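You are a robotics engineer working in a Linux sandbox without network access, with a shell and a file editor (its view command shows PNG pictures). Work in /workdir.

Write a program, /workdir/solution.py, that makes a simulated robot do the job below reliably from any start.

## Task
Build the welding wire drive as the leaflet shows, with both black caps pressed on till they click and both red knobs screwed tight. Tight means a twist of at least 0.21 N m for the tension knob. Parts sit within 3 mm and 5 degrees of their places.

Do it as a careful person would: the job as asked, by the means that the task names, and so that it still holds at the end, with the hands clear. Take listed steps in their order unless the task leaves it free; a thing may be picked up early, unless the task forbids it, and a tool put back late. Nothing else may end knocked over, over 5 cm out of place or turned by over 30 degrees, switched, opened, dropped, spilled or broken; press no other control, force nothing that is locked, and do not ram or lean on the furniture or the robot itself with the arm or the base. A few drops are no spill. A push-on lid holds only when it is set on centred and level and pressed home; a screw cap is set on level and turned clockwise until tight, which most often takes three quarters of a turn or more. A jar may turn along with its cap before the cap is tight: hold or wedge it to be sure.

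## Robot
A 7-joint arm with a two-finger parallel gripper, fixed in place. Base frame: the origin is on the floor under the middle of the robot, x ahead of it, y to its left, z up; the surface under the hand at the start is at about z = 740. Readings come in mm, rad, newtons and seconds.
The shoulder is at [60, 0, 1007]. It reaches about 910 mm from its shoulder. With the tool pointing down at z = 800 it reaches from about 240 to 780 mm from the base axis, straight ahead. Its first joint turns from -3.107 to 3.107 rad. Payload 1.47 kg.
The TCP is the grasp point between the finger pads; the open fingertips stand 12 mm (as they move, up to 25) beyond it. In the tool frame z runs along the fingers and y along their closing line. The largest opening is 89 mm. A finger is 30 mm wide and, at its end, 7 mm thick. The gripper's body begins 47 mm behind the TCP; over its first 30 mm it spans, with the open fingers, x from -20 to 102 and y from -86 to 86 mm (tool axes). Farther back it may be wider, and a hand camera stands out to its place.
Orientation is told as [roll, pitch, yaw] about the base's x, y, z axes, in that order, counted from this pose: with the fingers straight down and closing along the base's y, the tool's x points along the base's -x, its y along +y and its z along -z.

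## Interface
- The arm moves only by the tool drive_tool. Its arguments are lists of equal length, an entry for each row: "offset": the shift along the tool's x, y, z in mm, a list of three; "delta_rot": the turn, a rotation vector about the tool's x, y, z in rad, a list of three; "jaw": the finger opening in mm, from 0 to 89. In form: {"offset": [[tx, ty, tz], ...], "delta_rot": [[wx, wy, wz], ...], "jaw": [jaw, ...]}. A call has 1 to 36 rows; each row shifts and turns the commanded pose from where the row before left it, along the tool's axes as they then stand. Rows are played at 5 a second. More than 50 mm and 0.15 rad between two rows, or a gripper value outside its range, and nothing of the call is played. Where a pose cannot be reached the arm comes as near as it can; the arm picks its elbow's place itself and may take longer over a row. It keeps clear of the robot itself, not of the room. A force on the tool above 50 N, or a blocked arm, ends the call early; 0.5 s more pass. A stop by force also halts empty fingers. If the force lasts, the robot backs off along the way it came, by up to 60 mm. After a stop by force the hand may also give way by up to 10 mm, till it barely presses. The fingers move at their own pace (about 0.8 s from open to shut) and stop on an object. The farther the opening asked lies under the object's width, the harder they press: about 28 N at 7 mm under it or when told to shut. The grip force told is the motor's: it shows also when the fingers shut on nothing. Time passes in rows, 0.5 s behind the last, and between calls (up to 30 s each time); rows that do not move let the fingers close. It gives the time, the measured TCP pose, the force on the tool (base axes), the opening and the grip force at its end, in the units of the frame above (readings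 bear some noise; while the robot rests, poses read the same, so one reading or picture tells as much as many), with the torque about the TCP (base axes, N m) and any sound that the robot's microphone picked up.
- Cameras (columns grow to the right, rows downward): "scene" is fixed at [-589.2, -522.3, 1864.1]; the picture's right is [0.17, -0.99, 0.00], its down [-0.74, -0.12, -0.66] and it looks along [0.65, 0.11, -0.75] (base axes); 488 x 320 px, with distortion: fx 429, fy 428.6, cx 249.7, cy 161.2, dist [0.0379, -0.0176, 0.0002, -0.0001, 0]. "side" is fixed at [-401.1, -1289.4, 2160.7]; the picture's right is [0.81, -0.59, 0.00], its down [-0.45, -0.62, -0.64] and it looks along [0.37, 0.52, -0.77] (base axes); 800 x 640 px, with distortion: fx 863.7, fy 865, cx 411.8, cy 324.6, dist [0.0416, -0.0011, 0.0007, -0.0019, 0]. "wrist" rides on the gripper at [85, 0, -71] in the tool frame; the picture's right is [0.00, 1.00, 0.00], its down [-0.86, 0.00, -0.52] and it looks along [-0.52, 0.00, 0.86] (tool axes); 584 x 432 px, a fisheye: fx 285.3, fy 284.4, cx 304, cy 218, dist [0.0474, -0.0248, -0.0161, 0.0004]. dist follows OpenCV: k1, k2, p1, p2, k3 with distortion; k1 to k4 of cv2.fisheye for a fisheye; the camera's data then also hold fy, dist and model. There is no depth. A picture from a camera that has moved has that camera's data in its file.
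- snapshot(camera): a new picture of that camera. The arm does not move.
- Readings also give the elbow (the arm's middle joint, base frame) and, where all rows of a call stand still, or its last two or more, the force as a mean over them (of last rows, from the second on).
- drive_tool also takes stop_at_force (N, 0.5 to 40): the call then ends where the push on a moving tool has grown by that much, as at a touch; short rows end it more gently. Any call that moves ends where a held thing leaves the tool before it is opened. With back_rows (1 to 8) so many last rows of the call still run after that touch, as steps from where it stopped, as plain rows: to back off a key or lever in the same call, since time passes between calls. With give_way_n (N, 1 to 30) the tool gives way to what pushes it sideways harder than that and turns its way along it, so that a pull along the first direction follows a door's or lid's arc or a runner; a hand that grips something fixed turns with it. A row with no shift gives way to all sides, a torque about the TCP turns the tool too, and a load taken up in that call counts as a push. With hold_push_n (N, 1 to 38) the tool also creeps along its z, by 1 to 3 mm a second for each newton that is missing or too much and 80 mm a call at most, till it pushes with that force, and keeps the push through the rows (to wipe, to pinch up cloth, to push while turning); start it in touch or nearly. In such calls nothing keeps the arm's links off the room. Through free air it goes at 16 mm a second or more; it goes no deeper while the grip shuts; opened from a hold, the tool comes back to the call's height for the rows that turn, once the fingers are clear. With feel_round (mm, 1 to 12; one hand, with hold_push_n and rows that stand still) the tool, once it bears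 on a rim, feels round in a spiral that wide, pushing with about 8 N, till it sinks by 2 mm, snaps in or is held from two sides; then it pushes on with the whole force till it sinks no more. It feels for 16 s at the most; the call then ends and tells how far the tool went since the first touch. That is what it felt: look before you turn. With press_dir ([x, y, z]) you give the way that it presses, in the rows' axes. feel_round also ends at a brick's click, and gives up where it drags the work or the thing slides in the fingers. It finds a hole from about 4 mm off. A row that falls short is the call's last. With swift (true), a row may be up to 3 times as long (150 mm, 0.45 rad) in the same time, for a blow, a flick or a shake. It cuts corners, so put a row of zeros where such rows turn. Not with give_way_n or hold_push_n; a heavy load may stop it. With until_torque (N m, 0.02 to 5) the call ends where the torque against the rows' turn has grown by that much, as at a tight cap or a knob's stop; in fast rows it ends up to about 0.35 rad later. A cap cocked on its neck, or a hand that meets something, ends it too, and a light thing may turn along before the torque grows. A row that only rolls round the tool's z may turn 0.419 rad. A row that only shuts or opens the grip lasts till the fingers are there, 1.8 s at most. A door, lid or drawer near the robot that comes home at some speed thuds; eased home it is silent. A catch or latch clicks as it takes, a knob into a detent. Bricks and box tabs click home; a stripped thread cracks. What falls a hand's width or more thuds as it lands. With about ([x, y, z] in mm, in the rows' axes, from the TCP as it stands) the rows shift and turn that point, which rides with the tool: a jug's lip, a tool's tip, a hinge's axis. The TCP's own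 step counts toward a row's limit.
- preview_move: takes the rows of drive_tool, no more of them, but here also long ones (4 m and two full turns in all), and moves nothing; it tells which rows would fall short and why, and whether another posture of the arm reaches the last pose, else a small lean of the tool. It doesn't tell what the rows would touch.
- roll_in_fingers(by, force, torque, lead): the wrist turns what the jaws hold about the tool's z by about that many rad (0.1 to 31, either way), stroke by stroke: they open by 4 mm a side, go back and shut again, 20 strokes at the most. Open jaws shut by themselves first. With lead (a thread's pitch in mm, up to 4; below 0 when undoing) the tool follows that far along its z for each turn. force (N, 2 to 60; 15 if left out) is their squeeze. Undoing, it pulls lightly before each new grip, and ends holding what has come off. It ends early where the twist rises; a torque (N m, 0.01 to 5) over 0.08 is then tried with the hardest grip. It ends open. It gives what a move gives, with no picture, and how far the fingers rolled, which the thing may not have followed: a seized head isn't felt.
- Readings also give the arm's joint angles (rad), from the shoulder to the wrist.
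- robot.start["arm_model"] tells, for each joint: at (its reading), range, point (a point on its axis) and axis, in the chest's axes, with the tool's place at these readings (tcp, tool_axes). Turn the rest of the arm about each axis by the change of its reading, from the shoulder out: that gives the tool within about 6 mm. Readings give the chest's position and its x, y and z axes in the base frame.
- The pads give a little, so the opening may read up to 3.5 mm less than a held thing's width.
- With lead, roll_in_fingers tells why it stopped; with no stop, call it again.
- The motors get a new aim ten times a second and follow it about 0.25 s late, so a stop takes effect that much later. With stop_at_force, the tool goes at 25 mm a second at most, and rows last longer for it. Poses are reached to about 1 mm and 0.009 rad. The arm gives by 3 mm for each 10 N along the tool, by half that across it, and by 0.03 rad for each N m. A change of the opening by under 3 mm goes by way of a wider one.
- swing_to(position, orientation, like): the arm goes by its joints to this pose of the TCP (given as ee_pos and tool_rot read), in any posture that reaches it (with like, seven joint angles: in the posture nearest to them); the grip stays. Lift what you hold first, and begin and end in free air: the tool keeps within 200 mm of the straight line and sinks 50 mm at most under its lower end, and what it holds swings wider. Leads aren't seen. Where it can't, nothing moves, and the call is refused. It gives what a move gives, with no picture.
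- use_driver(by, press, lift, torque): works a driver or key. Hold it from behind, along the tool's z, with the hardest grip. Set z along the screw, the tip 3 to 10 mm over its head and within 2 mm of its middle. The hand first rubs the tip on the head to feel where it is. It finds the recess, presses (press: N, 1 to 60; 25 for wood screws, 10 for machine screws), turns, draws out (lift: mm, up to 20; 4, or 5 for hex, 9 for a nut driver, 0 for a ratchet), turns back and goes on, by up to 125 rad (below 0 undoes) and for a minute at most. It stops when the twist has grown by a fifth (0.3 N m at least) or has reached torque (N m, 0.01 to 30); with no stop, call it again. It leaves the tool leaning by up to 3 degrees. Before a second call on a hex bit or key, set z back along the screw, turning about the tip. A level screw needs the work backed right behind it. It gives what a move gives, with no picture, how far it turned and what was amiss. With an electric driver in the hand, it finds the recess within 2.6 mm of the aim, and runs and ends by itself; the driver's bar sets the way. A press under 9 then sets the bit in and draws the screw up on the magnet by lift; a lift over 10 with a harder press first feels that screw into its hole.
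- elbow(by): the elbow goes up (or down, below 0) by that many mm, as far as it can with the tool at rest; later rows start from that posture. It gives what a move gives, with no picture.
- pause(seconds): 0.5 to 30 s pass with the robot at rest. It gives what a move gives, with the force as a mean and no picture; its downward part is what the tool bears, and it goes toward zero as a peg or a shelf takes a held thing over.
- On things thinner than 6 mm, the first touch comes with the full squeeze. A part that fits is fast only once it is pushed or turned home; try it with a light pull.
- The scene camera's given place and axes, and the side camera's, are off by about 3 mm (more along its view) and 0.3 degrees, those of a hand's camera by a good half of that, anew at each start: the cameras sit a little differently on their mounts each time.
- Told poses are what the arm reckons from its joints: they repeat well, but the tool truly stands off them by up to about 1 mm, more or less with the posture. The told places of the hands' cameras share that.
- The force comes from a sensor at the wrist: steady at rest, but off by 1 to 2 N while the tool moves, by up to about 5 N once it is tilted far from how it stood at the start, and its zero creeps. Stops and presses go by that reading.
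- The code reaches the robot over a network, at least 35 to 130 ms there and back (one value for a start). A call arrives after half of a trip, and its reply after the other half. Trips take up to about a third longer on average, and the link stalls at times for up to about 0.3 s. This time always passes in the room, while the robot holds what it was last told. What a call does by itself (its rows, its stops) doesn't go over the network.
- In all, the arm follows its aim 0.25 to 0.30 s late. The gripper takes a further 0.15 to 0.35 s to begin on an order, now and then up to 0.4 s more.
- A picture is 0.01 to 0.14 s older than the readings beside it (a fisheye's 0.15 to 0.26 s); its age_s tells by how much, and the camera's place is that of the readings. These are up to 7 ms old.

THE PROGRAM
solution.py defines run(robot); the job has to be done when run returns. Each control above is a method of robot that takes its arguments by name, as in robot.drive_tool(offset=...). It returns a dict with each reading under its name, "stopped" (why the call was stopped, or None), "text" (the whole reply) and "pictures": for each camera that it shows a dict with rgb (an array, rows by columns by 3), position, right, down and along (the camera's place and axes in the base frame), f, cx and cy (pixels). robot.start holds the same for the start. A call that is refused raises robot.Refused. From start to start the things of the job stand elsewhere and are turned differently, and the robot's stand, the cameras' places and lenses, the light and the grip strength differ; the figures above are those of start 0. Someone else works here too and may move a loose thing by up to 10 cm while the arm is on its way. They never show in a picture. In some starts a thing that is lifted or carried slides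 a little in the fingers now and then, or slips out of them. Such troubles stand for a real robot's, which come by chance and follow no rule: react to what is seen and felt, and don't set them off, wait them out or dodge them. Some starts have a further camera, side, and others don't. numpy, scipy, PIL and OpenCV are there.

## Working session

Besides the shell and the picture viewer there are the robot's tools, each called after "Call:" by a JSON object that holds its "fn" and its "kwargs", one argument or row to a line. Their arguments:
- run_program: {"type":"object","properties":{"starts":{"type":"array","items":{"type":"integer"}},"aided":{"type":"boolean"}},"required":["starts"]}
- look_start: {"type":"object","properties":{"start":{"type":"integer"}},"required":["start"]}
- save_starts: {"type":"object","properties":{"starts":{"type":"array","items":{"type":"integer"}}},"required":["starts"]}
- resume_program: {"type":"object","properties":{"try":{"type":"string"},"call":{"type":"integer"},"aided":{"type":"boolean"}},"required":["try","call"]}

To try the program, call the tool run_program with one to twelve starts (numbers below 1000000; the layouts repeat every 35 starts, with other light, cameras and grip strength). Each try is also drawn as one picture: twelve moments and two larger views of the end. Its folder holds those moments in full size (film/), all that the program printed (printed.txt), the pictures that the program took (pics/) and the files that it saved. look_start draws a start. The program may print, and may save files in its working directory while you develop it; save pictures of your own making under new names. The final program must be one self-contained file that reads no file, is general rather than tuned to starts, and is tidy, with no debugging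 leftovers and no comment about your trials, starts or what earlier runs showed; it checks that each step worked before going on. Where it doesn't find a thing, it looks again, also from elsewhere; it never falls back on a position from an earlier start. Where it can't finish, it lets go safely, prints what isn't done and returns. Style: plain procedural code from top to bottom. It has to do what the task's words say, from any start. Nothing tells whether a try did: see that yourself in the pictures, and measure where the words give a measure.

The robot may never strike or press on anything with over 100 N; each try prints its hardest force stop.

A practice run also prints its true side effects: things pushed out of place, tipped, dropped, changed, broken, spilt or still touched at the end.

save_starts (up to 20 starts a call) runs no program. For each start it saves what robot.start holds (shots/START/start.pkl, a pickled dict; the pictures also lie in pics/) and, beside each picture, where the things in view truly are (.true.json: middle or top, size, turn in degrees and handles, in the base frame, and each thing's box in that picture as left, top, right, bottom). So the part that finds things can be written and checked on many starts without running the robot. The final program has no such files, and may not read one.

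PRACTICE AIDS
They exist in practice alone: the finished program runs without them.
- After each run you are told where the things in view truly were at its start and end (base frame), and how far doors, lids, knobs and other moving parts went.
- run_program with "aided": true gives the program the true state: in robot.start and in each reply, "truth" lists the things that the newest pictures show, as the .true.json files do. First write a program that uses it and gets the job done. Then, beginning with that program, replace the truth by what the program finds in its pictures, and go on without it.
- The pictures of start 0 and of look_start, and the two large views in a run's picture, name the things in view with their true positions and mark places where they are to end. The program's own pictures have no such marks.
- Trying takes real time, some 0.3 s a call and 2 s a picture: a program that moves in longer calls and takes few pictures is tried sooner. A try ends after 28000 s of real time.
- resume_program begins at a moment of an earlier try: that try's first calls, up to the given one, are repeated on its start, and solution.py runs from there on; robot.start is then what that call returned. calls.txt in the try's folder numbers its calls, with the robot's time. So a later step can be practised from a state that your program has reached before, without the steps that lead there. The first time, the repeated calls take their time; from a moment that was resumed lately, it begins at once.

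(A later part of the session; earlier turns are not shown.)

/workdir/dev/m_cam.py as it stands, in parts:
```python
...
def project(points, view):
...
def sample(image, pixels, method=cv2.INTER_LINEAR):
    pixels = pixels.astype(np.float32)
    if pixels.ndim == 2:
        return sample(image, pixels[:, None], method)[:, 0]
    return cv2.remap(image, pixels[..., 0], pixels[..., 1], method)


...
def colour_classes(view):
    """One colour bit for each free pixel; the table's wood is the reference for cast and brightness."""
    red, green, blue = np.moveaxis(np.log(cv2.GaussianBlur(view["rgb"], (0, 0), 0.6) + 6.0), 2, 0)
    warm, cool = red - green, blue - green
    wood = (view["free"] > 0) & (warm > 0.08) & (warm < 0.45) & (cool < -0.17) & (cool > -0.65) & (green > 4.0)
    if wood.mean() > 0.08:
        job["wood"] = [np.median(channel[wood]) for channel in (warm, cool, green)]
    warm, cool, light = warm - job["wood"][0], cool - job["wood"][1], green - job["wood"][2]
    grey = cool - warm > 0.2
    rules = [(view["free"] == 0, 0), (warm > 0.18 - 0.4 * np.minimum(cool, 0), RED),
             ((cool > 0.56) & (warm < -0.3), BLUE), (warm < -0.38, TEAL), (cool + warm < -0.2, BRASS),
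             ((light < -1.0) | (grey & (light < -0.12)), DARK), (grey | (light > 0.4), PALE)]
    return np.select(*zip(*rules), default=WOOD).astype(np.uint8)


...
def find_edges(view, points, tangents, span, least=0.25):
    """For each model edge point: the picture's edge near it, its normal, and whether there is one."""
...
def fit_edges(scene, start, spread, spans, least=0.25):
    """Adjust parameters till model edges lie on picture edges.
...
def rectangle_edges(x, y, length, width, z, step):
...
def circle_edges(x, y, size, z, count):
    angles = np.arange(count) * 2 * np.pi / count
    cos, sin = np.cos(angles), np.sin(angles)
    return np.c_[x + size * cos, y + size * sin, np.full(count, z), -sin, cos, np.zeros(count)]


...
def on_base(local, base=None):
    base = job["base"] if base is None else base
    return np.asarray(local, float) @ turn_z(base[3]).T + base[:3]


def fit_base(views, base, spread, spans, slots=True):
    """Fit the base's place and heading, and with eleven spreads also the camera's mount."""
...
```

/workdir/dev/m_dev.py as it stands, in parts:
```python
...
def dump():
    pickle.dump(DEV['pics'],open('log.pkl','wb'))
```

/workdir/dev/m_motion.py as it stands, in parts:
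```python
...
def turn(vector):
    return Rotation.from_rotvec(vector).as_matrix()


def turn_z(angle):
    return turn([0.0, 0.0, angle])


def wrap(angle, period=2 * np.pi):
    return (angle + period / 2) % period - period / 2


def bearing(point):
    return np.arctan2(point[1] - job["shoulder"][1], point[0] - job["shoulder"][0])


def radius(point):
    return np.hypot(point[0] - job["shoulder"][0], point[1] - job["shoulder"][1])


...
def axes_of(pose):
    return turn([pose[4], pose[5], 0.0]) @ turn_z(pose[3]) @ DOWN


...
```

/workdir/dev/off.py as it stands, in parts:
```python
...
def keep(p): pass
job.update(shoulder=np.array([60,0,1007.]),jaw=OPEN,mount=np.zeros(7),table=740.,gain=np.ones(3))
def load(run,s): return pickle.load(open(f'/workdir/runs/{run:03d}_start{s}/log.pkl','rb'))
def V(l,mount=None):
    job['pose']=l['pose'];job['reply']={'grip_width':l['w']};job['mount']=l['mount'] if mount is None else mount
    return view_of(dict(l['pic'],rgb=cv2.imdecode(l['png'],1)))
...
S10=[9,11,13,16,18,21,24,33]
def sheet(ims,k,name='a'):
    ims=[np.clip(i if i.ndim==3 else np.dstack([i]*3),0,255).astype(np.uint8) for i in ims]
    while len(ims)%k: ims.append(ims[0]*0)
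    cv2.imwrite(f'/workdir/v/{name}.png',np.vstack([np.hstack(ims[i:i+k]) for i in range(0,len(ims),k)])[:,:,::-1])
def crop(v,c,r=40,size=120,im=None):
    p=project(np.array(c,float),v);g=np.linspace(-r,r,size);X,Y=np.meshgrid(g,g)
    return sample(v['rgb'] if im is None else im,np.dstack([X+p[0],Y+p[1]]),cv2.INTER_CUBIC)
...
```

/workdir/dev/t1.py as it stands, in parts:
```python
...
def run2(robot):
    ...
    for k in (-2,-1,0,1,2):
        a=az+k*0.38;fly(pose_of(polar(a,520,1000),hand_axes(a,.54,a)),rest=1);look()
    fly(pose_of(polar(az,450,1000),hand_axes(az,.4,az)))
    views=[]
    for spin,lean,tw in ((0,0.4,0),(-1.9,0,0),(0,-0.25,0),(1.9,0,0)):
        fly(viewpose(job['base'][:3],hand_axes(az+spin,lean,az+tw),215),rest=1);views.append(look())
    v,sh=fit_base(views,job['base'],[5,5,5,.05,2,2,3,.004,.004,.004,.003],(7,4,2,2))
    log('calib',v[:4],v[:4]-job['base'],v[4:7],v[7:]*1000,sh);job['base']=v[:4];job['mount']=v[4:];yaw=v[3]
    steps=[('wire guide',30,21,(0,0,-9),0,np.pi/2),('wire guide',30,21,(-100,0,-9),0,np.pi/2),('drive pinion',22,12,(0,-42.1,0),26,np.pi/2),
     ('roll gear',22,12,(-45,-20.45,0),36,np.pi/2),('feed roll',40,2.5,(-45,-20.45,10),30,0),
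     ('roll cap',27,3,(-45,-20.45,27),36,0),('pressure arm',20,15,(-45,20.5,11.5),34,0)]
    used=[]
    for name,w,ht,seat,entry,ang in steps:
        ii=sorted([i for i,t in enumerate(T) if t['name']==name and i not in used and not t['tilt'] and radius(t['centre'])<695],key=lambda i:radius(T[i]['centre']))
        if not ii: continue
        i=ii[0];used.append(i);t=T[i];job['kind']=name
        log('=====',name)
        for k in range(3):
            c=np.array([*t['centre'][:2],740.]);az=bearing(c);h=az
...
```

View /workdir/v/a.png

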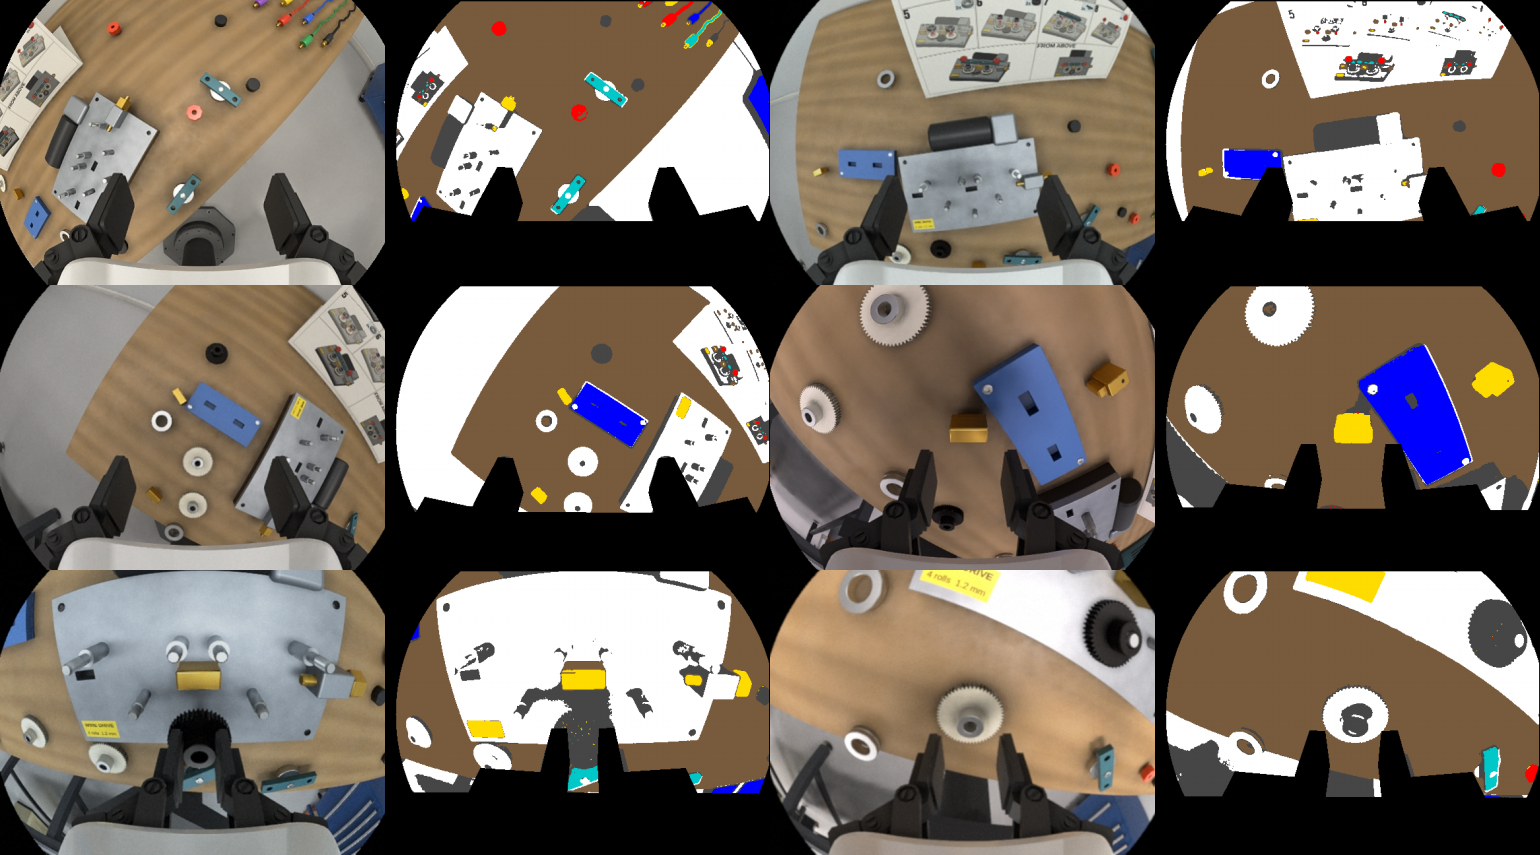

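```bash
cd /workdir && sed -i 's/(warm > 0.18 - 0.4 \* np.minimum(cool, 0), RED)/(warm > 0.17 - 0.42 * np.minimum(cool, 0.3), RED)/' dev/m_cam.py && cat > dev/m_head.py <<'E'
import itertools

import cv2
import numpy as np
from scipy.ndimage import gaussian_filter1d
from scipy.spatial.transform import Rotation

UP = np.array([0.0, 0.0, 1.0])
DOWN = np.diag([1.0, -1.0, -1.0])
TOOL_ZERO = np.diag([-1.0, 1.0, -1.0])
CAMERA = np.array([85.0, 0.0, -71.0])
SIGHT = np.array([-0.517, 0.0, 0.856])
OPEN = 89.0
PLATE_HEIGHT = 36.0
CELL = 3.0
CELLS = 680
WOOD, PALE, DARK, BRASS, RED, TEAL, BLUE, ANY = 1, 2, 4, 8, 16, 32, 64, 127
GREY = PALE | DARK

# Each part is a stack of prisms over its bottom centre: (length, width, bottom, top, end colours,
# side colours, holes). Width 0 means round; a hole is (x, diameter, z).
SHAPES = {
    "wire guide": [(20.0, 8.0, 0.0, 10.0, BRASS, BRASS, []), (30.0, 14.0, 10.0, 34.0, BRASS | PALE, BRASS | PALE, [])],
    "drive pinion": [(43.5, 0, 0.0, 10.0, DARK, DARK, [(0, 10.6, 0.0)]), (21.8, 0, 10.0, 24.0, DARK, DARK, [(0, 10.6, 24.0)])],
    "roll gear": [(55.0, 0, 0.0, 10.0, PALE, ANY, [(0, 10.6, 0.0)]), (21.6, 0, 10.0, 25.0, GREY, GREY, [(0, 10.6, 25.0)])],
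    "feed roll": [(39.7, 0, 0.0, 14.0, GREY, ANY, [(0, 23.0, 0.0), (0, 23.0, 14.0)])],
    "roll cap": [(26.8, 0, 0.0, 16.0, DARK, DARK, [(0, 10.6, 0.0)])],
    "pressure arm": [(39.7, 0, 0.0, 13.0, GREY, ANY, []),
                     (85.6, 19.7, 16.5, 24.5, TEAL, TEAL | DARK, [(x, 8.8, z) for x in (-32, 0, 32) for z in (16.5, 24.5)])],
    "tension knob": [(14.0, 0, 0.0, 6.0, ANY, ANY, [(0, 8.5, 0.0)]), (29.3, 0, 6.0, 24.0, RED, RED, [(0, 8.5, 24.0)])],
}
COLOURS = {"wire guide": BRASS, "drive pinion": DARK, "roll gear": PALE, "feed roll": GREY, "roll cap": DARK,
           "pressure arm": TEAL, "tension knob": RED}
job = {}

E
cat > dev/m_see.py <<'E'
# ---------------------------------------------------------------- parts in pictures
# A part is {"kind", "at", "axes"}: its bottom centre and its own axes in the base frame.

def part_at(kind, at, axes):
    return {"kind": kind, "at": np.array(at, float), "axes": axes}


def height_of(kind):
    return SHAPES[kind][-1][3]


def is_round(kind):
    return SHAPES[kind][-1][1] == 0


def middle_of(part):
    return part["at"] + part["axes"][:, 2] * height_of(part["kind"]) / 2


def nudged(part, change, axes=np.eye(3)):
    """The part shifted, and turned about its middle, along the given axes."""
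    turned = turn(axes @ change[3:]) @ part["axes"]
    return part_at(part["kind"], middle_of(part) + axes @ change[:3] - turned[:, 2] * height_of(part["kind"]) / 2, turned)


def outline(length, width, z, x=0.0):
    if width:
        return np.array([[-1, -1, 1], [1, -1, 1], [1, 1, 1], [-1, 1, 1]]) * [length / 2, width / 2, z] + [x, 0, 0]
    return circle_edges(x, 0, length / 2, z, 28)[:, :3]


def corners_of(part):
    local = [outline(length, width, z) for length, width, *rest in SHAPES[part["kind"]] for z in rest[:2]]
    return np.vstack(local) @ part["axes"].T + part["at"]


def resting(kind, middle, axes, level):
    """The part with its middle over a point and its lowest corner on a level."""
    part = part_at(kind, np.r_[middle[:2], 0.0] - axes[:, 2] * height_of(kind) / 2, axes)
    part["at"][2] += level - corners_of(part)[:, 2].min()
    return part


def ways_to_rest(kind):
    """Axes in which the part can lie, in steps of heading."""
    quarter = np.pi / 2
    tips = {"wire guide": [(0, 0), (quarter, 0), (0, quarter), (np.pi, 0)], "feed roll": [(0, 0), (quarter, 0)],
            "roll cap": [(0, 0), (quarter, 0)], "tension knob": [(0, 0), (quarter, 0), (np.pi, 0)]}.get(kind, [(0, 0)])
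    ways = []
    for tip in tips:
        count = 24 if quarter in tip else 1 if is_round(kind) else 12
        ways.append([turn_z(i * np.pi / 12) @ turn(tip + (0,)) for i in range(count)])
    return ways


def likeness(part, views):
    """How well the part's drawn silhouette covers a patch of its colours, from 0 to 1."""
    hits, total = 0.0, 0.0
    for view in views:
        eye = (view["at"] - part["at"]) @ part["axes"]
        pixels = project(corners_of(part), view)
        margin = 0.15 * np.ptp(pixels, axis=0).max() + 2
        low = np.clip(pixels.min(axis=0) - margin, 0, view["free"].shape[::-1]).astype(int)
        high = np.clip(pixels.max(axis=0) + margin + 1, 0, view["free"].shape[::-1]).astype(int)
        if (high - low).min() < 4:
            continue
        seen = view["colours"][low[1]:high[1], low[0]:high[0]].repeat(2, axis=0).repeat(2, axis=1)
        drawn = np.zeros_like(seen)
        for length, width, bottom, top, end, side, holes in sorted(SHAPES[part["kind"]], key=lambda s: -abs(np.clip(eye[2], *s[2:4]) - eye[2])):
            faces = [(np.vstack([outline(length, width, bottom), outline(length, width, top)]), side)]
            near = np.clip(eye[2], bottom, top)
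            if near != eye[2]:
                faces += [(outline(length, width, near), end)]
                faces += [(outline(size, 0, z, x), ANY if size < 20 else ANY - PALE) for x, size, z in holes if z == near]
            for points, colour in faces:
                pixels = 2 * (project(points @ part["axes"].T + part["at"], view) - low) + 0.5
                cv2.fillConvexPoly(drawn, cv2.convexHull(np.round(16 * pixels).astype(np.int32)), colour, shift=4)
        inside = (drawn > 0) & (drawn < ANY) & (seen > 0)
        hits += np.count_nonzero(inside & (drawn & seen > 0))
        total += np.count_nonzero(inside) + np.count_nonzero((drawn == 0) & (seen & COLOURS[part["kind"]] > 0))
    return hits / (total + 40.0)


def climb(part, views, steps, axes=np.eye(3)):
    """Nudge the part in ever smaller steps while its likeness grows."""
    best = likeness(part, views)
    for scale in (1.0, 0.5, 0.25):
        for _ in range(6):
            before = best
            for step in np.vstack([np.diag(steps), -np.diag(steps)]) * scale:
                trial = nudged(part, step, axes)
                score = likeness(trial, views) if step.any() else 0.0
                if score > best:
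                    part, best = trial, score
            if best == before:
                break
    return dict(part, score=best)


def prism_distance(local, length, width, bottom, top):
    """About how far points lie outside a prism; below 0 inside it."""
    x, y, z = np.moveaxis(local, -1, 0)
    if width:
        x, y = np.abs(x) - length / 2, np.abs(y) - width / 2
        aside = np.where((x > 0) & (y > 0), np.hypot(x, y), np.maximum(x, y))
    else:
        aside = np.hypot(x, y) - length / 2
    return np.maximum(aside, np.maximum(bottom - z, z - top))


def visible_edges(part, view):
    """Points and tangents, in the part's own frame, of the edges that this view shows."""
    eye = (view["at"] - part["at"]) @ part["axes"]
    edges = []
    for length, width, bottom, top, _, side, holes in SHAPES[part["kind"]]:
        for z in (bottom, top) if side != ANY else (top if eye[2] > bottom else bottom,):
            edges.append(rectangle_edges(0, 0, length, width, z, 1.5) if width else circle_edges(0, 0, length / 2, z, int(2 * length)))
        edges += [circle_edges(x, 0, size / 2, z, int(2 * size)) for x, size, z in holes if x or not width]
        opening = np.arccos(min(length / 2 / np.hypot(*eye[:2]), 1.0))
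        flanks = [turn_z(np.arctan2(eye[1], eye[0]) + k * opening)[:, 0] * length / 2 for k in (-1, 1)]
        for foot in [] if side == ANY else outline(length, width, 0) if width else flanks:
            edges.append([np.r_[foot[:2], z, UP] for z in np.arange(bottom + 1.5, top - 1, 2.0)])
    edges = np.vstack(edges)
    sights = eye - edges[:, :3]
    sights /= np.linalg.norm(sights, axis=1, keepdims=True)
    lines = edges[:, None, :3] + sights[:, None] * np.geomspace(0.6, 70, 30)[:, None]
    return edges[np.min([prism_distance(lines, *shape[:4]).min(axis=1) for shape in SHAPES[part["kind"]]], axis=0) > -0.1]


def fit_part(part, views, spread, spans, axes=np.eye(3)):
    """Lay the part's edges on the pictures' edges; "share" tells how many of them were found."""
    chosen = {}

    def scene(values, fixed):
        if fixed.tobytes() not in chosen:
            chosen[fixed.tobytes()] = [visible_edges(nudged(part, fixed, axes), view) for view in views]
        trial = nudged(part, values, axes)
        return [(view, edges[:, :3] @ trial["axes"].T + trial["at"], edges[:, 3:] @ trial["axes"].T)
                for view, edges in zip(views, chosen[fixed.tobytes()])]

    change, share = fit_edges(scene, np.zeros(6), np.maximum(spread, 1e-4), spans, 0.15)
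    fitted = nudged(part, change, axes)
    return dict(fitted, share=share, score=likeness(fitted, views))


def views_on(point, views, count=3):
    """The nearest views that show the surroundings of a point."""
    ring = circle_edges(point[0], point[1], 16, point[2], 8)[:, :3]
    showing = [view for view in views if sample(view["free"], project(ring, view), cv2.INTER_NEAREST).mean() > 0.8]
    return sorted(showing, key=lambda view: np.linalg.norm(view["at"] - point))[:count]


def identify(kind, point, views, level):
    """The best way in which a part of this kind can lie near the point."""
    views = views_on(point, views)
    tried = []
    for ways in ways_to_rest(kind):
        rough = max((resting(kind, point, axes, level) for axes in ways), key=lambda part: likeness(part, views))
        part = climb(rough, views, [4, 4, 0, 0, 0, 0.2 * (len(ways) > 1)])
        if part["score"] < 0.35:
            break
        tried.append(fit_part(part, views, [3, 3, 0.5, 0, 0, 0.2 * (len(ways) > 1)], (3, 2)))
    return max(tried, key=merit, default=None)


def merit(part):
    return part["score"] + 0.5 * part["share"] + 0.03 * (part["axes"][2, 2] > 0.9)


# ---------------------------------------------------------------- the table seen from above

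def map_points(z):
    line = (np.arange(CELLS) - CELLS / 2) * CELL
    return np.dstack(np.meshgrid(line + job["shoulder"][0], line + job["shoulder"][1]) + (np.full((CELLS, CELLS), z),))


def chart(views, z):
    """Each view's colour classes, laid on the level z, with a weight that favours steep sight."""
    points, layers = map_points(z), []
    for view in views:
        colours = sample(view["colours"], project(points, view), cv2.INTER_NEAREST)
        steep = (view["at"][2] - z) / np.linalg.norm(view["at"] - points, axis=2)
        layers.append((colours, ((colours > 0) * (steep > 0.45) * steep ** 4).astype(np.float32)))
    return layers


def share_of(colour, layers):
    return sum(weight * (colours & colour > 0) for colours, weight in layers) / (sum(w for _, w in layers) + 1e-4)


def best_pattern(layers, patches, z):
    """Where and how turned a pattern of (colours, weight, x, y, length, width) patches fits best."""
    shares = {colour: share_of(colour, layers) for colour, *_ in patches}
    found = []
    for angle in np.radians(np.arange(0, 360, 4)):
        frame = np.c_[turn_z(angle)[:2, :2], (np.eye(2) - turn_z(angle)[:2, :2]) @ [CELLS / 2, CELLS / 2]]
        turned = {colour: cv2.warpAffine(share, frame, (CELLS, CELLS), flags=cv2.WARP_INVERSE_MAP | cv2.INTER_LINEAR)
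                  for colour, share in shares.items()}
        score = sum(weight * np.roll(cv2.blur(turned[colour], (round(length / CELL) | 1, round(width / CELL) | 1)),
                                     (-round(y / CELL), -round(x / CELL)), axis=(0, 1))
                    for colour, weight, x, y, length, width in patches)
        _, top, _, cell = cv2.minMaxLoc(score)
        found.append((top, np.r_[(frame @ (cell + (1,)) - CELLS / 2) * CELL + job["shoulder"][:2], z, angle]))
    return max(found, key=lambda entry: entry[0])


def find_base(views):
    z = job["table"] + PLATE_HEIGHT
    patches = [(GREY, 0.3, 0, 0, 245, 145), (BRASS, 0.25, -100, -58, 38, 18), (DARK, 0.15, -5, 101, 95, 40),
               (WOOD, 0.1, 0, -92, 245, 20), (WOOD, 0.1, -141, 0, 20, 145), (WOOD, 0.1, 141, 0, 20, 145)]
    return best_pattern(chart(views, z), patches, z)


def find_holder(views):
    z = job["table"] + 14.0
    patches = [(BLUE, 1.0, 0, 0, 138, 58), (BLUE, -1.0, 0, 0, 200, 120), (WOOD, 0.5, 0, 0, 200, 120)]
    return best_pattern(chart(views, z), patches, z)


def find_leaflet(views):
    """The middle of the leaflet's lower edge; the leaflet leans back toward its own y."""
    patches = [(GREY, 0.25, 0, 8, 414, 14), (GREY, 0.15, 0, 50, 380, 70), (WOOD, 0.4, 0, -8, 414, 14),
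               (WOOD, 0.1, -228, 4, 24, 9), (WOOD, 0.1, 228, 4, 24, 9)]
    return best_pattern(chart(views, job["table"]), patches, job["table"])


def find_parts(kind, views, level):
    """All parts of a kind that lie on the level, the surest first."""
    z = level + 0.7 * height_of(kind)
    layers = chart(views, z)
    size = min(max(shape[0] for shape in SHAPES[kind]), 50) / CELL
    share = share_of(SHAPES[kind][-1][4], layers)
    blob = cv2.GaussianBlur(share, (0, 0), 0.38 * size) - cv2.GaussianBlur(share, (0, 0), 0.8 * size)
    wood = cv2.GaussianBlur(share_of(WOOD, layers), (0, 0), 0.9 * size)
    peaks = (blob == cv2.dilate(blob, np.ones((9, 9)))) & (blob > 0.08) & (wood > 0.3)
    spots = map_points(z)[peaks][np.argsort(-blob[peaks])]
    parts = []
    for spot in [spot for spot in spots if radius(spot) < 920][:14]:
        part = identify(kind, spot, views, level)
        if part and all(np.linalg.norm(middle_of(part) - middle_of(other)) > 12 for other in parts):
            parts.append(part)
    return sorted(parts, key=merit, reverse=True)


E
cat > dev/a.py <<'E'
exec(open('dev/off.py').read())
for s in S10[:int(sys.argv[1])]:
    L=load(10,s);vs=[V(l,L[12]['mount']) for l in L[1:6]];t0=time.time()
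    T={}
    for l in L[:6]:
        for t in l['truth']: T[tuple(t['centre'])]=t
    T=list(T.values())
    sc,b=find_base(vs);print(s,'base',round(sc,2),b-L[12]['base'],'holder',find_holder(vs)[0])
    sc,f=find_leaflet(vs);t=[t for t in T if t['name']=='leaflet'][0];print(' leaflet',round(sc,2),(t['centre']-f[:3])@turn_z(f[3]),np.degrees(wrap(f[3]-np.radians(t['yaw']))).round(),round(time.time()-t0,1))
    for k in SHAPES:
        t0=time.time();P=find_parts(k,vs,740);o=[]
        for p in P[:4]:
            t=min(T,key=lambda t:np.linalg.norm(t['centre']-middle_of(p)));d=np.linalg.norm(t['centre']-middle_of(p))
            o.append('%s %.2f/%.2f%s'%('ok%.0f'%d if t['name']==k and d<15 else t['name'][-4:] if d<30 else 'X',p['score'],p['share'],'' if p['axes'][2,2]>.9 else str(p['axes'][2].round().astype(int))))
        print('  ',k[-6:],' | '.join(o),round(time.time()-t0,1))
E
python3 dev/a.py 3
```

```text
9 base 0.71 [0.66 3.58 1.06 6.29] holder 0.893953263759613
 leaflet 0.97 [  1.04  97.95 133.  ] -1.0 2.8
    guide X 0.98/0.41 | gear 0.98/0.28 | X 0.91/0.41 | ok1 0.75/0.69 2.7
   pinion X 0.49/0.31 | X 0.49/0.23 | X 0.35/0.34 |  cap 0.35/0.30 0.6
   l gear ok1 0.94/0.72 | roll 0.44/0.47 | roll 0.44/0.35 | X 0.51/0.15 0.9
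   d roll ok1 0.93/1.00 | ok3 0.88/0.77 |  cap 0.62/0.34[0 1 0] |  arm 0.48/0.53 1.1
   ll cap ok1 0.78/0.79 | ok2 0.73/0.67 | X 0.64/0.40[0 1 0] | X 0.43/0.33 0.6
   re arm ok2 0.86/0.85 | plug 0.35/0.43 0.4
   n knob ok2 0.92/0.75 | ok1 0.90/0.73 | plug 0.64/0.62[0 1 0] | X 0.68/0.46[0 1 0] 1.0
11 base 0.88 [ 0.7   2.51 -0.43  6.33] holder 0.898736834526062
 leaflet 0.96 [  0.54  94.69 133.  ] -1.0 2.6
    guide X 0.91/0.57 | ok1 0.78/0.76 | X 0.98/0.37 | ok1 0.83/0.69[-1  0  0] 3.0
   pinion ok1 0.89/0.80 | X 0.36/0.40 | X 0.45/0.16 |  cap 0.36/0.26 0.5
   l gear ok2 0.93/0.84 | ok2 0.94/0.80 | roll 0.52/0.37 | X 0.50/0.20 0.8
   d roll ok1 0.83/1.00 | nion 0.91/0.56 |  arm 0.53/0.41 |  cap 0.55/0.32[0 1 0] 1.0
   ll cap ok1 0.85/0.92 | ok1 0.81/0.91 | X 0.58/0.46[0 1 0] | nion 0.53/0.45 0.7
   re arm ok1 0.88/0.91 | ok1 0.83/0.85 | X 0.39/0.41 0.5
   n knob ok1 0.90/0.78 | plug 0.72/0.70[0 1 0] | plug 0.69/0.51[0 1 0] 0.9
13 base 0.79 [ 0.74 -2.33  1.05  0.  ] holder 0.8958485126495361
 leaflet 0.97 [ -1.1   95.06 133.  ] 1.0 2.9
    guide X 0.90/0.50 | gear 0.93/0.34 | X 0.98/0.21 | X 0.96/0.20 2.9
   pinion X 0.45/0.18 | X 0.36/0.31 |  cap 0.36/0.26 0.6
   l gear ok2 0.92/0.85 | roll 0.45/0.40 | X 0.50/0.21 | X 0.48/0.18 0.8
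   d roll ok2 0.93/1.00 | X 0.62/0.48[0 1 0] |  cap 0.62/0.30[0 1 0] |  cap 0.59/0.35[0 1 0] 1.2
   ll cap ok2 0.78/0.75 | ok1 0.75/0.75 | X 0.60/0.47[0 1 0] | X 0.47/0.21[0 1 0] 0.6
   re arm ok2 0.85/0.91 | ok2 0.90/0.80 | plug 0.38/0.34 0.5
   n knob ok2 0.91/0.88 | ok2 0.92/0.77 | plug 0.64/0.63[0 1 0] | plug 0.63/0.48[0 1 0] 1.0
```

```bash
cd /workdir && cat > dev/a.py <<'E'
exec(open('dev/off.py').read())
N={};rows=[];ALL={}
for s in range(35):
    T={}
    for f in glob.glob(f'shots/{s}/pics/*.true.json'):
        J=json.load(open(f));J=J['things'] if isinstance(J,dict) else J
        for t in J: T[tuple(t['centre'])]=t
    T=list(T.values());ALL[s]=T
    for t in T: N.setdefault(t['name'],[]).append(t)
    st=pickle.load(open(f'shots/{s}/start.pkl','rb'));rows.append([radius(st['ee_pos']),st['ee_pos'][2],*st['tool_rot'],*st['chest position']])
pickle.dump(ALL,open('dev/truth35.pkl','wb'))
for n,l in N.items(): print(n,len(l),l[0]['size'],l[0]['foot_top_z'],round(min(radius(t['centre']) for t in l)),round(max(radius(t['centre']) for t in l)))
print(np.min(rows,0),np.max(rows,0));print(st['arm_model'] if 0 else {k:(v if k!='joints' else v[:2]) for k,v in st['arm_model'].items()})
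for k in('pressure arm','wire guide'): print(k,[(s,round(radius(t['centre'])),round(np.degrees(wrap(np.radians(t['yaw'])-bearing(t['centre']),np.pi)))) for s in ALL for t in ALL[s] if t['name']==k and radius(t['centre'])>700])
E
python3 dev/a.py
```

```text
wire drive base 35 [275.0, 202.0, 86.0] [740.0, 826.0] 349 619
drive pinion 35 [43.0, 43.0, 24.0] [740.0, 764.0] 308 820
wire guide 70 [30.0, 14.0, 34.0] [740.0, 774.0] 293 807
roll gear 70 [55.0, 55.0, 25.0] [740.0, 765.0] 254 873
feed roll 70 [40.0, 40.0, 14.0] [740.0, 754.0] 297 789
pressure arm 70 [86.0, 40.0, 25.0] [740.0, 765.0] 279 813
roll cap 70 [27.0, 27.0, 16.0] [740.0, 756.0] 320 824
tension knob 70 [30.0, 30.0, 24.0] [740.0, 764.0] 322 836
green plug 8 [18.0, 18.0, 64.0] [740.0, 758.0] 635 688
black plug 1 [18.0, 18.0, 66.0] [740.0, 758.0] 687 687
leaflet 11 [420.0, 193.0, 265.0] [740.0, 1005.0] 712 872
red plug 7 [18.0, 18.0, 64.0] [740.0, 758.0] 674 729
[ 318.45  992.     -0.     -0.     -0.     -0.2    -0.2  1006.8 ] [ 498.73 1101.6     0.      0.      0.      0.2     0.2  1007.2 ]
{'at': [-1.66086, 0.07994, -0.00471, 1.56032, 0.00052, 1.50151, 1.4762], 'range': [[-3.05433, 3.05433], [-2.02458, 2.05949], [-3.05433, 3.05433], [-0.05236, 3.15905], [-3.05433, 3.05433], [-1.65806, 3.10669], [-3.05433, 3.05433]], 'point': [[60.0, 0.0, 0.0], [60.0, 0.0, 0.0], [57.9, -23.3, 292.1], [52.9, -75.4, 287.9], [20.1, -420.9, 341.5], [20.1, -420.9, 341.5], [13.0, -496.5, 244.5]], 'axis': [[0.0, 0.0, 1.0], [0.9959, -0.0899, 0.0], [-0.0072, -0.0795, 0.9968], [0.9955, -0.0946, -0.0004], [-0.0944, -0.9931, -0.0693], [0.9955, -0.0946, 0.0002], [0.0002, 0.0, -1.0]], 'slides': [False, False, False, False, False, False, False], 'tcp': [13.0, -496.5, 94.7], 'tool_axes': [[-1.0, 0.0002, -0.0002], [0.0002, 1.0, 0.0], [0.0002,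 0.0, -1.0]]}
pressure arm [(2, 704, -2), (3, 708, 22), (22, 732, 70), (26, 813, -22), (31, 760, 50), (31, 703, -73)]
wire guide [(3, 767, 12), (18, 807, -36), (23, 790, -84)]
```

```bash
cd /workdir && cat >> dev/off.py <<'E'
def wire(im,v,at,axes,shape,col=(255,0,255),k=1):
    l,w,a,b=shape[:4];P=[np.round(16*(k*project(outline(l,w,z)@axes.T+at,v)+(k-1)/2)).astype(np.int32) for z in (a,b)]
    cv2.polylines(im,P,True,col,1,cv2.LINE_AA,4)
    if w:
        for p,q in zip(*P): cv2.line(im,tuple(p.tolist()),tuple(q.tolist()),col,1,cv2.LINE_AA,4)
E
cat > dev/a.py <<'E'
exec(open('dev/off.py').read())
for s in (11,16,21):
    L=load(10,s);vs=[V(l,L[12]['mount']) for l in L[1:22]];sc,h=find_holder(vs[:5]);vv=views_on(h[:3],vs,8)
    def scene(p,f):
        e=rectangle_edges(0,0,p[4],p[5],0,4);return [(v,on_base(e[:,:3],p),e[:,3:]@turn_z(p[3]).T) for v in vv]
    print(fit_edges(scene,np.r_[h,138,58],[5,5,5,.1,10,10],(6,4,2,2)))
L=load(10,16);ims=[]
for i in (6,7,8,9):
    v=V(L[i],L[12]['mount']);job['base']=b=L[12]['base'];im=v['rgb'].astype(np.uint8).copy()
    for x,y,sh in [(0,0,(250,150,-36,0)),(17.5,101,(156,52,-36,18)),(108,0,(34,22,0,28)),(137,0,(26,22,2,24)),(87,0,(10,10,8,18))]: wire(im,v,on_base([x,y,0]),turn_z(b[3]),sh)
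    ims.append(im[20:380,40:560])
sheet(ims,2)
E
python3 dev/a.py
```

```text
(array([195.77, 590.04, 756.25,   5.5 , 139.39,  59.76]), np.float64(0.9504643962848297))
(array([405.16, 449.56, 756.57,   5.5 , 139.42,  59.41]), np.float64(0.8832807570977917))
(array([230.59, 557.49, 756.06,   2.36, 139.97,  59.42]), np.float64(0.6094839609483961))
```

View /workdir/v/a.png

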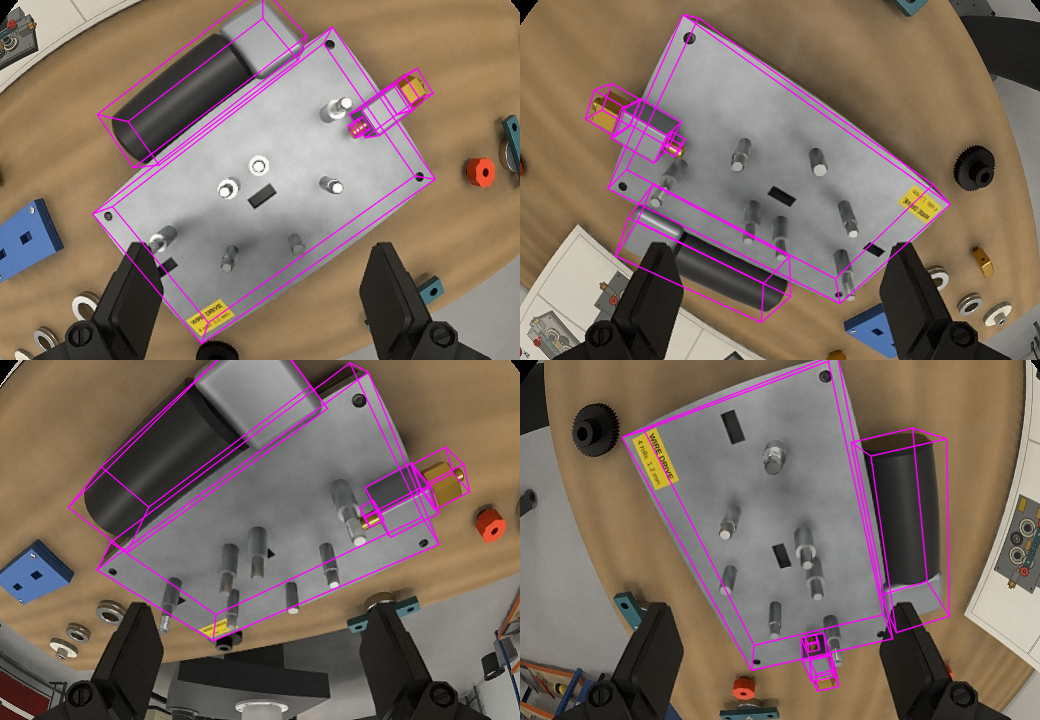

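```bash
cd /workdir && cat >> dev/off.py <<'E'
def overlay(v,p,r=60,size=180):
    c=middle_of(p);im=np.clip(crop(v,c,r,size),0,255);im=(255*(im/255)**.7).astype(np.uint8).copy();e=visible_edges(p,v)
    q=(project(e[:,:3]@p['axes'].T+p['at'],v)-project(c,v)+r)*(size-1)/(2*r)
    for x,y in np.round(q).astype(int):
        if 0<=x<size and 0<=y<size: im[y,x]=(0,255,0)
    return im
E
cat > dev/a.py <<'E'
exec(open('dev/off.py').read())
R={};ims={}
SEAT={'wire guide':(0,0,-9),'drive pinion':(0,-42.1,0),'roll gear':(-45,-20.45,0),'feed roll':(-45,-20.45,10),'roll cap':(-45,-20.45,26),'pressure arm':(-45,20.5,11.5)}
for s in S10:
    L=load(10,s)
    for k in SEAT:
        l=[x for x in L if x['kind']==k]
        if len(l)<4: continue
        l=l[:3]+[l[4] if 'cap' in k else l[3]];h,g,i,a=[V(x) for x in l]
        p=identify(k,np.r_[g['pose'][:2],750],[h],740)
        if p is None: print('none',s,k);continue
        p=fit_part(p,[h],[2,2,.5,0,0,.1*(not is_round(k))],(3,2))
        A=axes_of(g['pose']);at=A.T@(p['at']-g['pose'][:3]);at[1]=0;B=axes_of(i['pose'])
        ax=DOWN@turn_z(np.pi/2*('guide' in k))
        q=part_at(k,B@at+i['pose'][:3],B@ax);f=fit_part(q,[i],[3,.5,1.5,.01,.05,.01],(5,3,2),B)
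        d=B.T@(f['at']-q['at']);w=np.degrees(B.T@Rotation.from_matrix(f['axes']@q['axes'].T).as_rotvec())
        job['base']=l[3]['base'];b,sh=fit_base([a],job['base'],[2,2,1,.01],(5,3,2),False);b2,sh2=fit_base([i],job['base'],[2,2,1,.01],(5,3,2),False)
        e=part_at(k,on_base(SEAT[k],b),turn_z(b[3]));m=fit_part(e,[a],[.4,.4,3,.03,.03,.01],(5,3,2),turn_z(b[3]))
        R.setdefault(k,[]).append([p['score'],p['share'],f['score'],f['share'],*d,w[1],sh,sh2,m['score'],m['share'],m['at'][2]-e['at'][2],np.degrees(np.arccos(m['axes'][2,2]))])
        if s in(11,18,33): ims.setdefault(k,[]).extend([overlay(h,p,60,170),overlay(i,f,75,170),overlay(a,m,60,170)])
print('hover sc sh | hand sc sh dx dy dz tilt | base sh sh | after sc sh dz tilt')
for k in R: print(k,'\n',np.min(R[k],0),'\n',np.max(R[k],0))
sheet([x for k in ims for x in (ims[k]+[ims[k][0]*0]*9)[:9]],9)
E
python3 dev/a.py
```

```text
hover sc sh | hand sc sh dx dy dz tilt | base sh sh | after sc sh dz tilt
wire guide 
 [ 0.84  0.36  0.83  0.49 -2.85 -0.34 -0.63 -2.87  0.93  0.88  0.72  0.4  -1.23  0.73] 
 [0.92 0.69 0.95 0.89 1.39 0.29 2.4  3.76 1.   0.98 0.85 0.72 1.46 1.93]
drive pinion 
 [ 0.93  0.56  0.55  0.46 -0.87 -1.1  -1.29 -0.58  0.86  0.88  0.6   0.56 -0.92  0.27] 
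 [0.96 0.66 0.69 0.62 0.09 0.72 2.33 3.02 1.   0.98 0.74 0.65 0.09 2.26]
roll gear 
 [ 0.92  0.47  0.39  0.48 -0.99 -0.49 -1.99 -0.79  0.9   0.88  0.47  0.65  0.03  0.61] 
 [0.97 0.7  0.61 0.65 2.17 0.88 1.59 0.79 1.   0.96 0.58 0.74 0.43 2.26]
feed roll 
 [ 0.56  0.71  0.44  0.57 -1.76 -0.62 -0.37 -0.59  0.8   0.82  0.28  0.57 -1.14  0.53] 
 [0.98 1.   0.52 0.72 1.14 1.42 0.82 1.51 0.99 0.99 0.39 0.76 2.18 1.7 ]
roll cap 
 [ 0.84  0.41  0.67  0.38 -0.75 -0.4  -0.5  -2.24  0.83  0.79  0.63  0.36 -1.34  0.39] 
 [0.92 0.63 0.81 0.67 1.35 0.67 1.03 4.24 1.   0.99 0.76 0.72 2.05 2.35]
pressure arm 
 [ 0.89  0.84  0.66  0.53 -2.9  -0.81 -1.8  -2.31  0.95  0.87  0.87  0.75 -1.43  0.16] 
 [ 0.95  0.95  0.96  0.84  1.37  1.05  0.53  1.23  1.    1.    0.92  0.9  -0.19  1.39]
```

View /workdir/v/a.png

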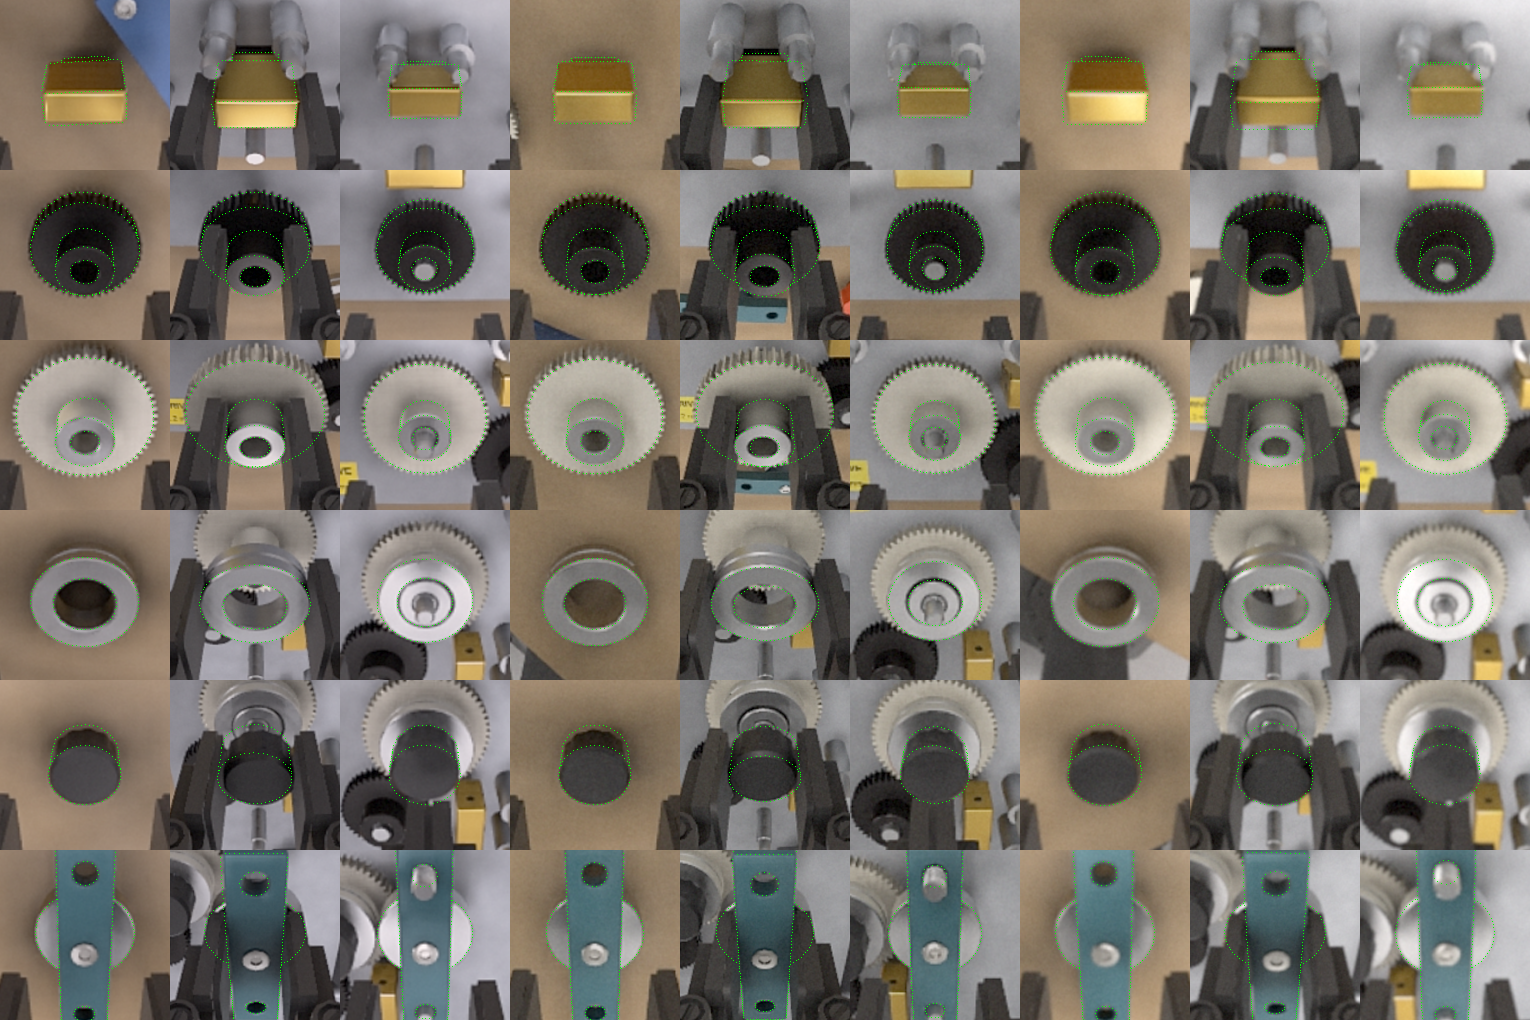

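```bash
cd /workdir && cat > dev/a.py <<'E'
exec(open('dev/off.py').read())
G={'wire guide':([30,14,10,34],lambda d:[(20,8,0,d[2],BRASS,ANY,[]),(d[0],d[1],d[2],d[3],BRASS,BRASS,[])]),
'drive pinion':([43.5,10,21.8,24,10.6],lambda d:[(d[0],0,0.,d[1],DARK,DARK,[]),(d[2],0,d[1],d[3],DARK,DARK,[(0,d[4],d[3])])]),
'roll gear':([55,10,21.6,25,10.6],lambda d:[(d[0],0,0.,d[1],PALE,PALE,[]),(d[2],0,d[1],d[3],GREY,GREY,[(0,d[4],d[3])])]),
'feed roll':([39.7,14,23],lambda d:[(d[0],0,0.,d[1],GREY,ANY,[(0,d[2],d[1])])]),
'roll cap':([26.8,16],lambda d:[(d[0],0,0.,d[1],DARK,DARK,[])]),
'pressure arm':([39.7,13,85.6,19.7,24.5,8.8,32],lambda d:[(d[0],0,0.,d[1],GREY,ANY,[]),(d[2],d[3],16.5,d[4],TEAL,TEAL,[(x,d[5],d[4]) for x in(-d[6],d[6])])])}
from scipy.optimize import minimize
D={k:[] for k in G}
for s in S10:
    L=load(10,s)
    for k in G:
        l=[x for x in L if x['kind']==k]
        if len(l)<4: continue
        h,g=V(l[0]),V(l[1]);z=l[0]['base'][2]-36
        p=identify(k,np.r_[g['pose'][:2],750],[h],z);p['at'][2]=z
        A=axes_of(g['pose']);at=A.T@(p['at']-g['pose'][:3]);at[1]=0
        D[k]+=[(h,p),(g,part_at(k,A@at+g['pose'][:3],p['axes']))]
for k,(d,f) in G.items():
    d=np.array(d,float);d0=d.copy()
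    def cost(d):
        SHAPES[k]=f(d);c=[]
        for v,p in D[k]:
            q=fit_part(p,[v],[2,2,0,0,0,.05*(not is_round(k))],(3,2));e=visible_edges(q,v);P=e[:,:3]@q['axes'].T+q['at']
            ed,ac,good,free=find_edges(v,P,e[:,3:]@q['axes'].T,3,.15);r=((project(P,v)-ed)*ac).sum(1);c.append(np.where(good,r**2/(r**2+.8),1)[free].mean())
        return np.mean(c)
    c0=best=cost(d)
    for st in (.8,.4,.2):
        for i in range(len(d)):
            for sg in (1,-1):
                while abs(d[i]-d0[i])<3:
                    t=d.copy();t[i]+=sg*st;c=cost(t)
                    if c<best-5e-4: best,d=c,t
                    else: break
    print(k,d,round(c0,3),round(best,3),flush=True)
E
time python3 dev/a.py
```

```text
wire guide [28.6 13.6 10.8 33.8] 0.409 0.201
drive pinion [44.3  9.6 21.4 24.  10.2] 0.449 0.422
roll gear [57.   9.6 21.  25.  10.8] 0.467 0.388
feed roll [39.7 14.4 22.2] 0.221 0.154
roll cap [26.2 16.4] 0.412 0.381
pressure arm [39.3 13.  85.4 19.7 24.7  8.8 31.8] 0.301 0.291
real	0m29.552s
user	0m29.287s
sys	0m0.375s
```

```bash
cd /workdir && cat > dev/b.py <<'E'
exec(open('dev/off.py').read())
ims=[]
for run,s,name,cond in ((10,11,'wire guide',1),(10,13,'wire guide',1),(10,24,'wire guide',1),(9,4,'tension knob',0),(10,16,'tension knob',0),(10,16,'pressure arm',0)):
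    c=[]
    for l in load(run,s):
        for t in l.get('truth') or []:
            if t['name']==name and (t['tilt']>45)==cond:
                l.setdefault('mount',np.zeros(7));v=V(l)
                if views_on(np.array(t['centre']),[v]):
                    d=t['centre']-v['at'];n=np.linalg.norm(d);c.append((n*(1 if cond else (abs(d[2])/n)**2),crop(v,t['centre'],285*(45 if 'arm' in name else 27)/n,200)))
    c.sort(key=lambda x:x[0]);ims+=[255*(x[1].clip(0)/255)**.7 for x in (c*3)[:3]]
sheet(ims,6,'b')
E
python3 dev/b.py
```

```text
(no output)
```

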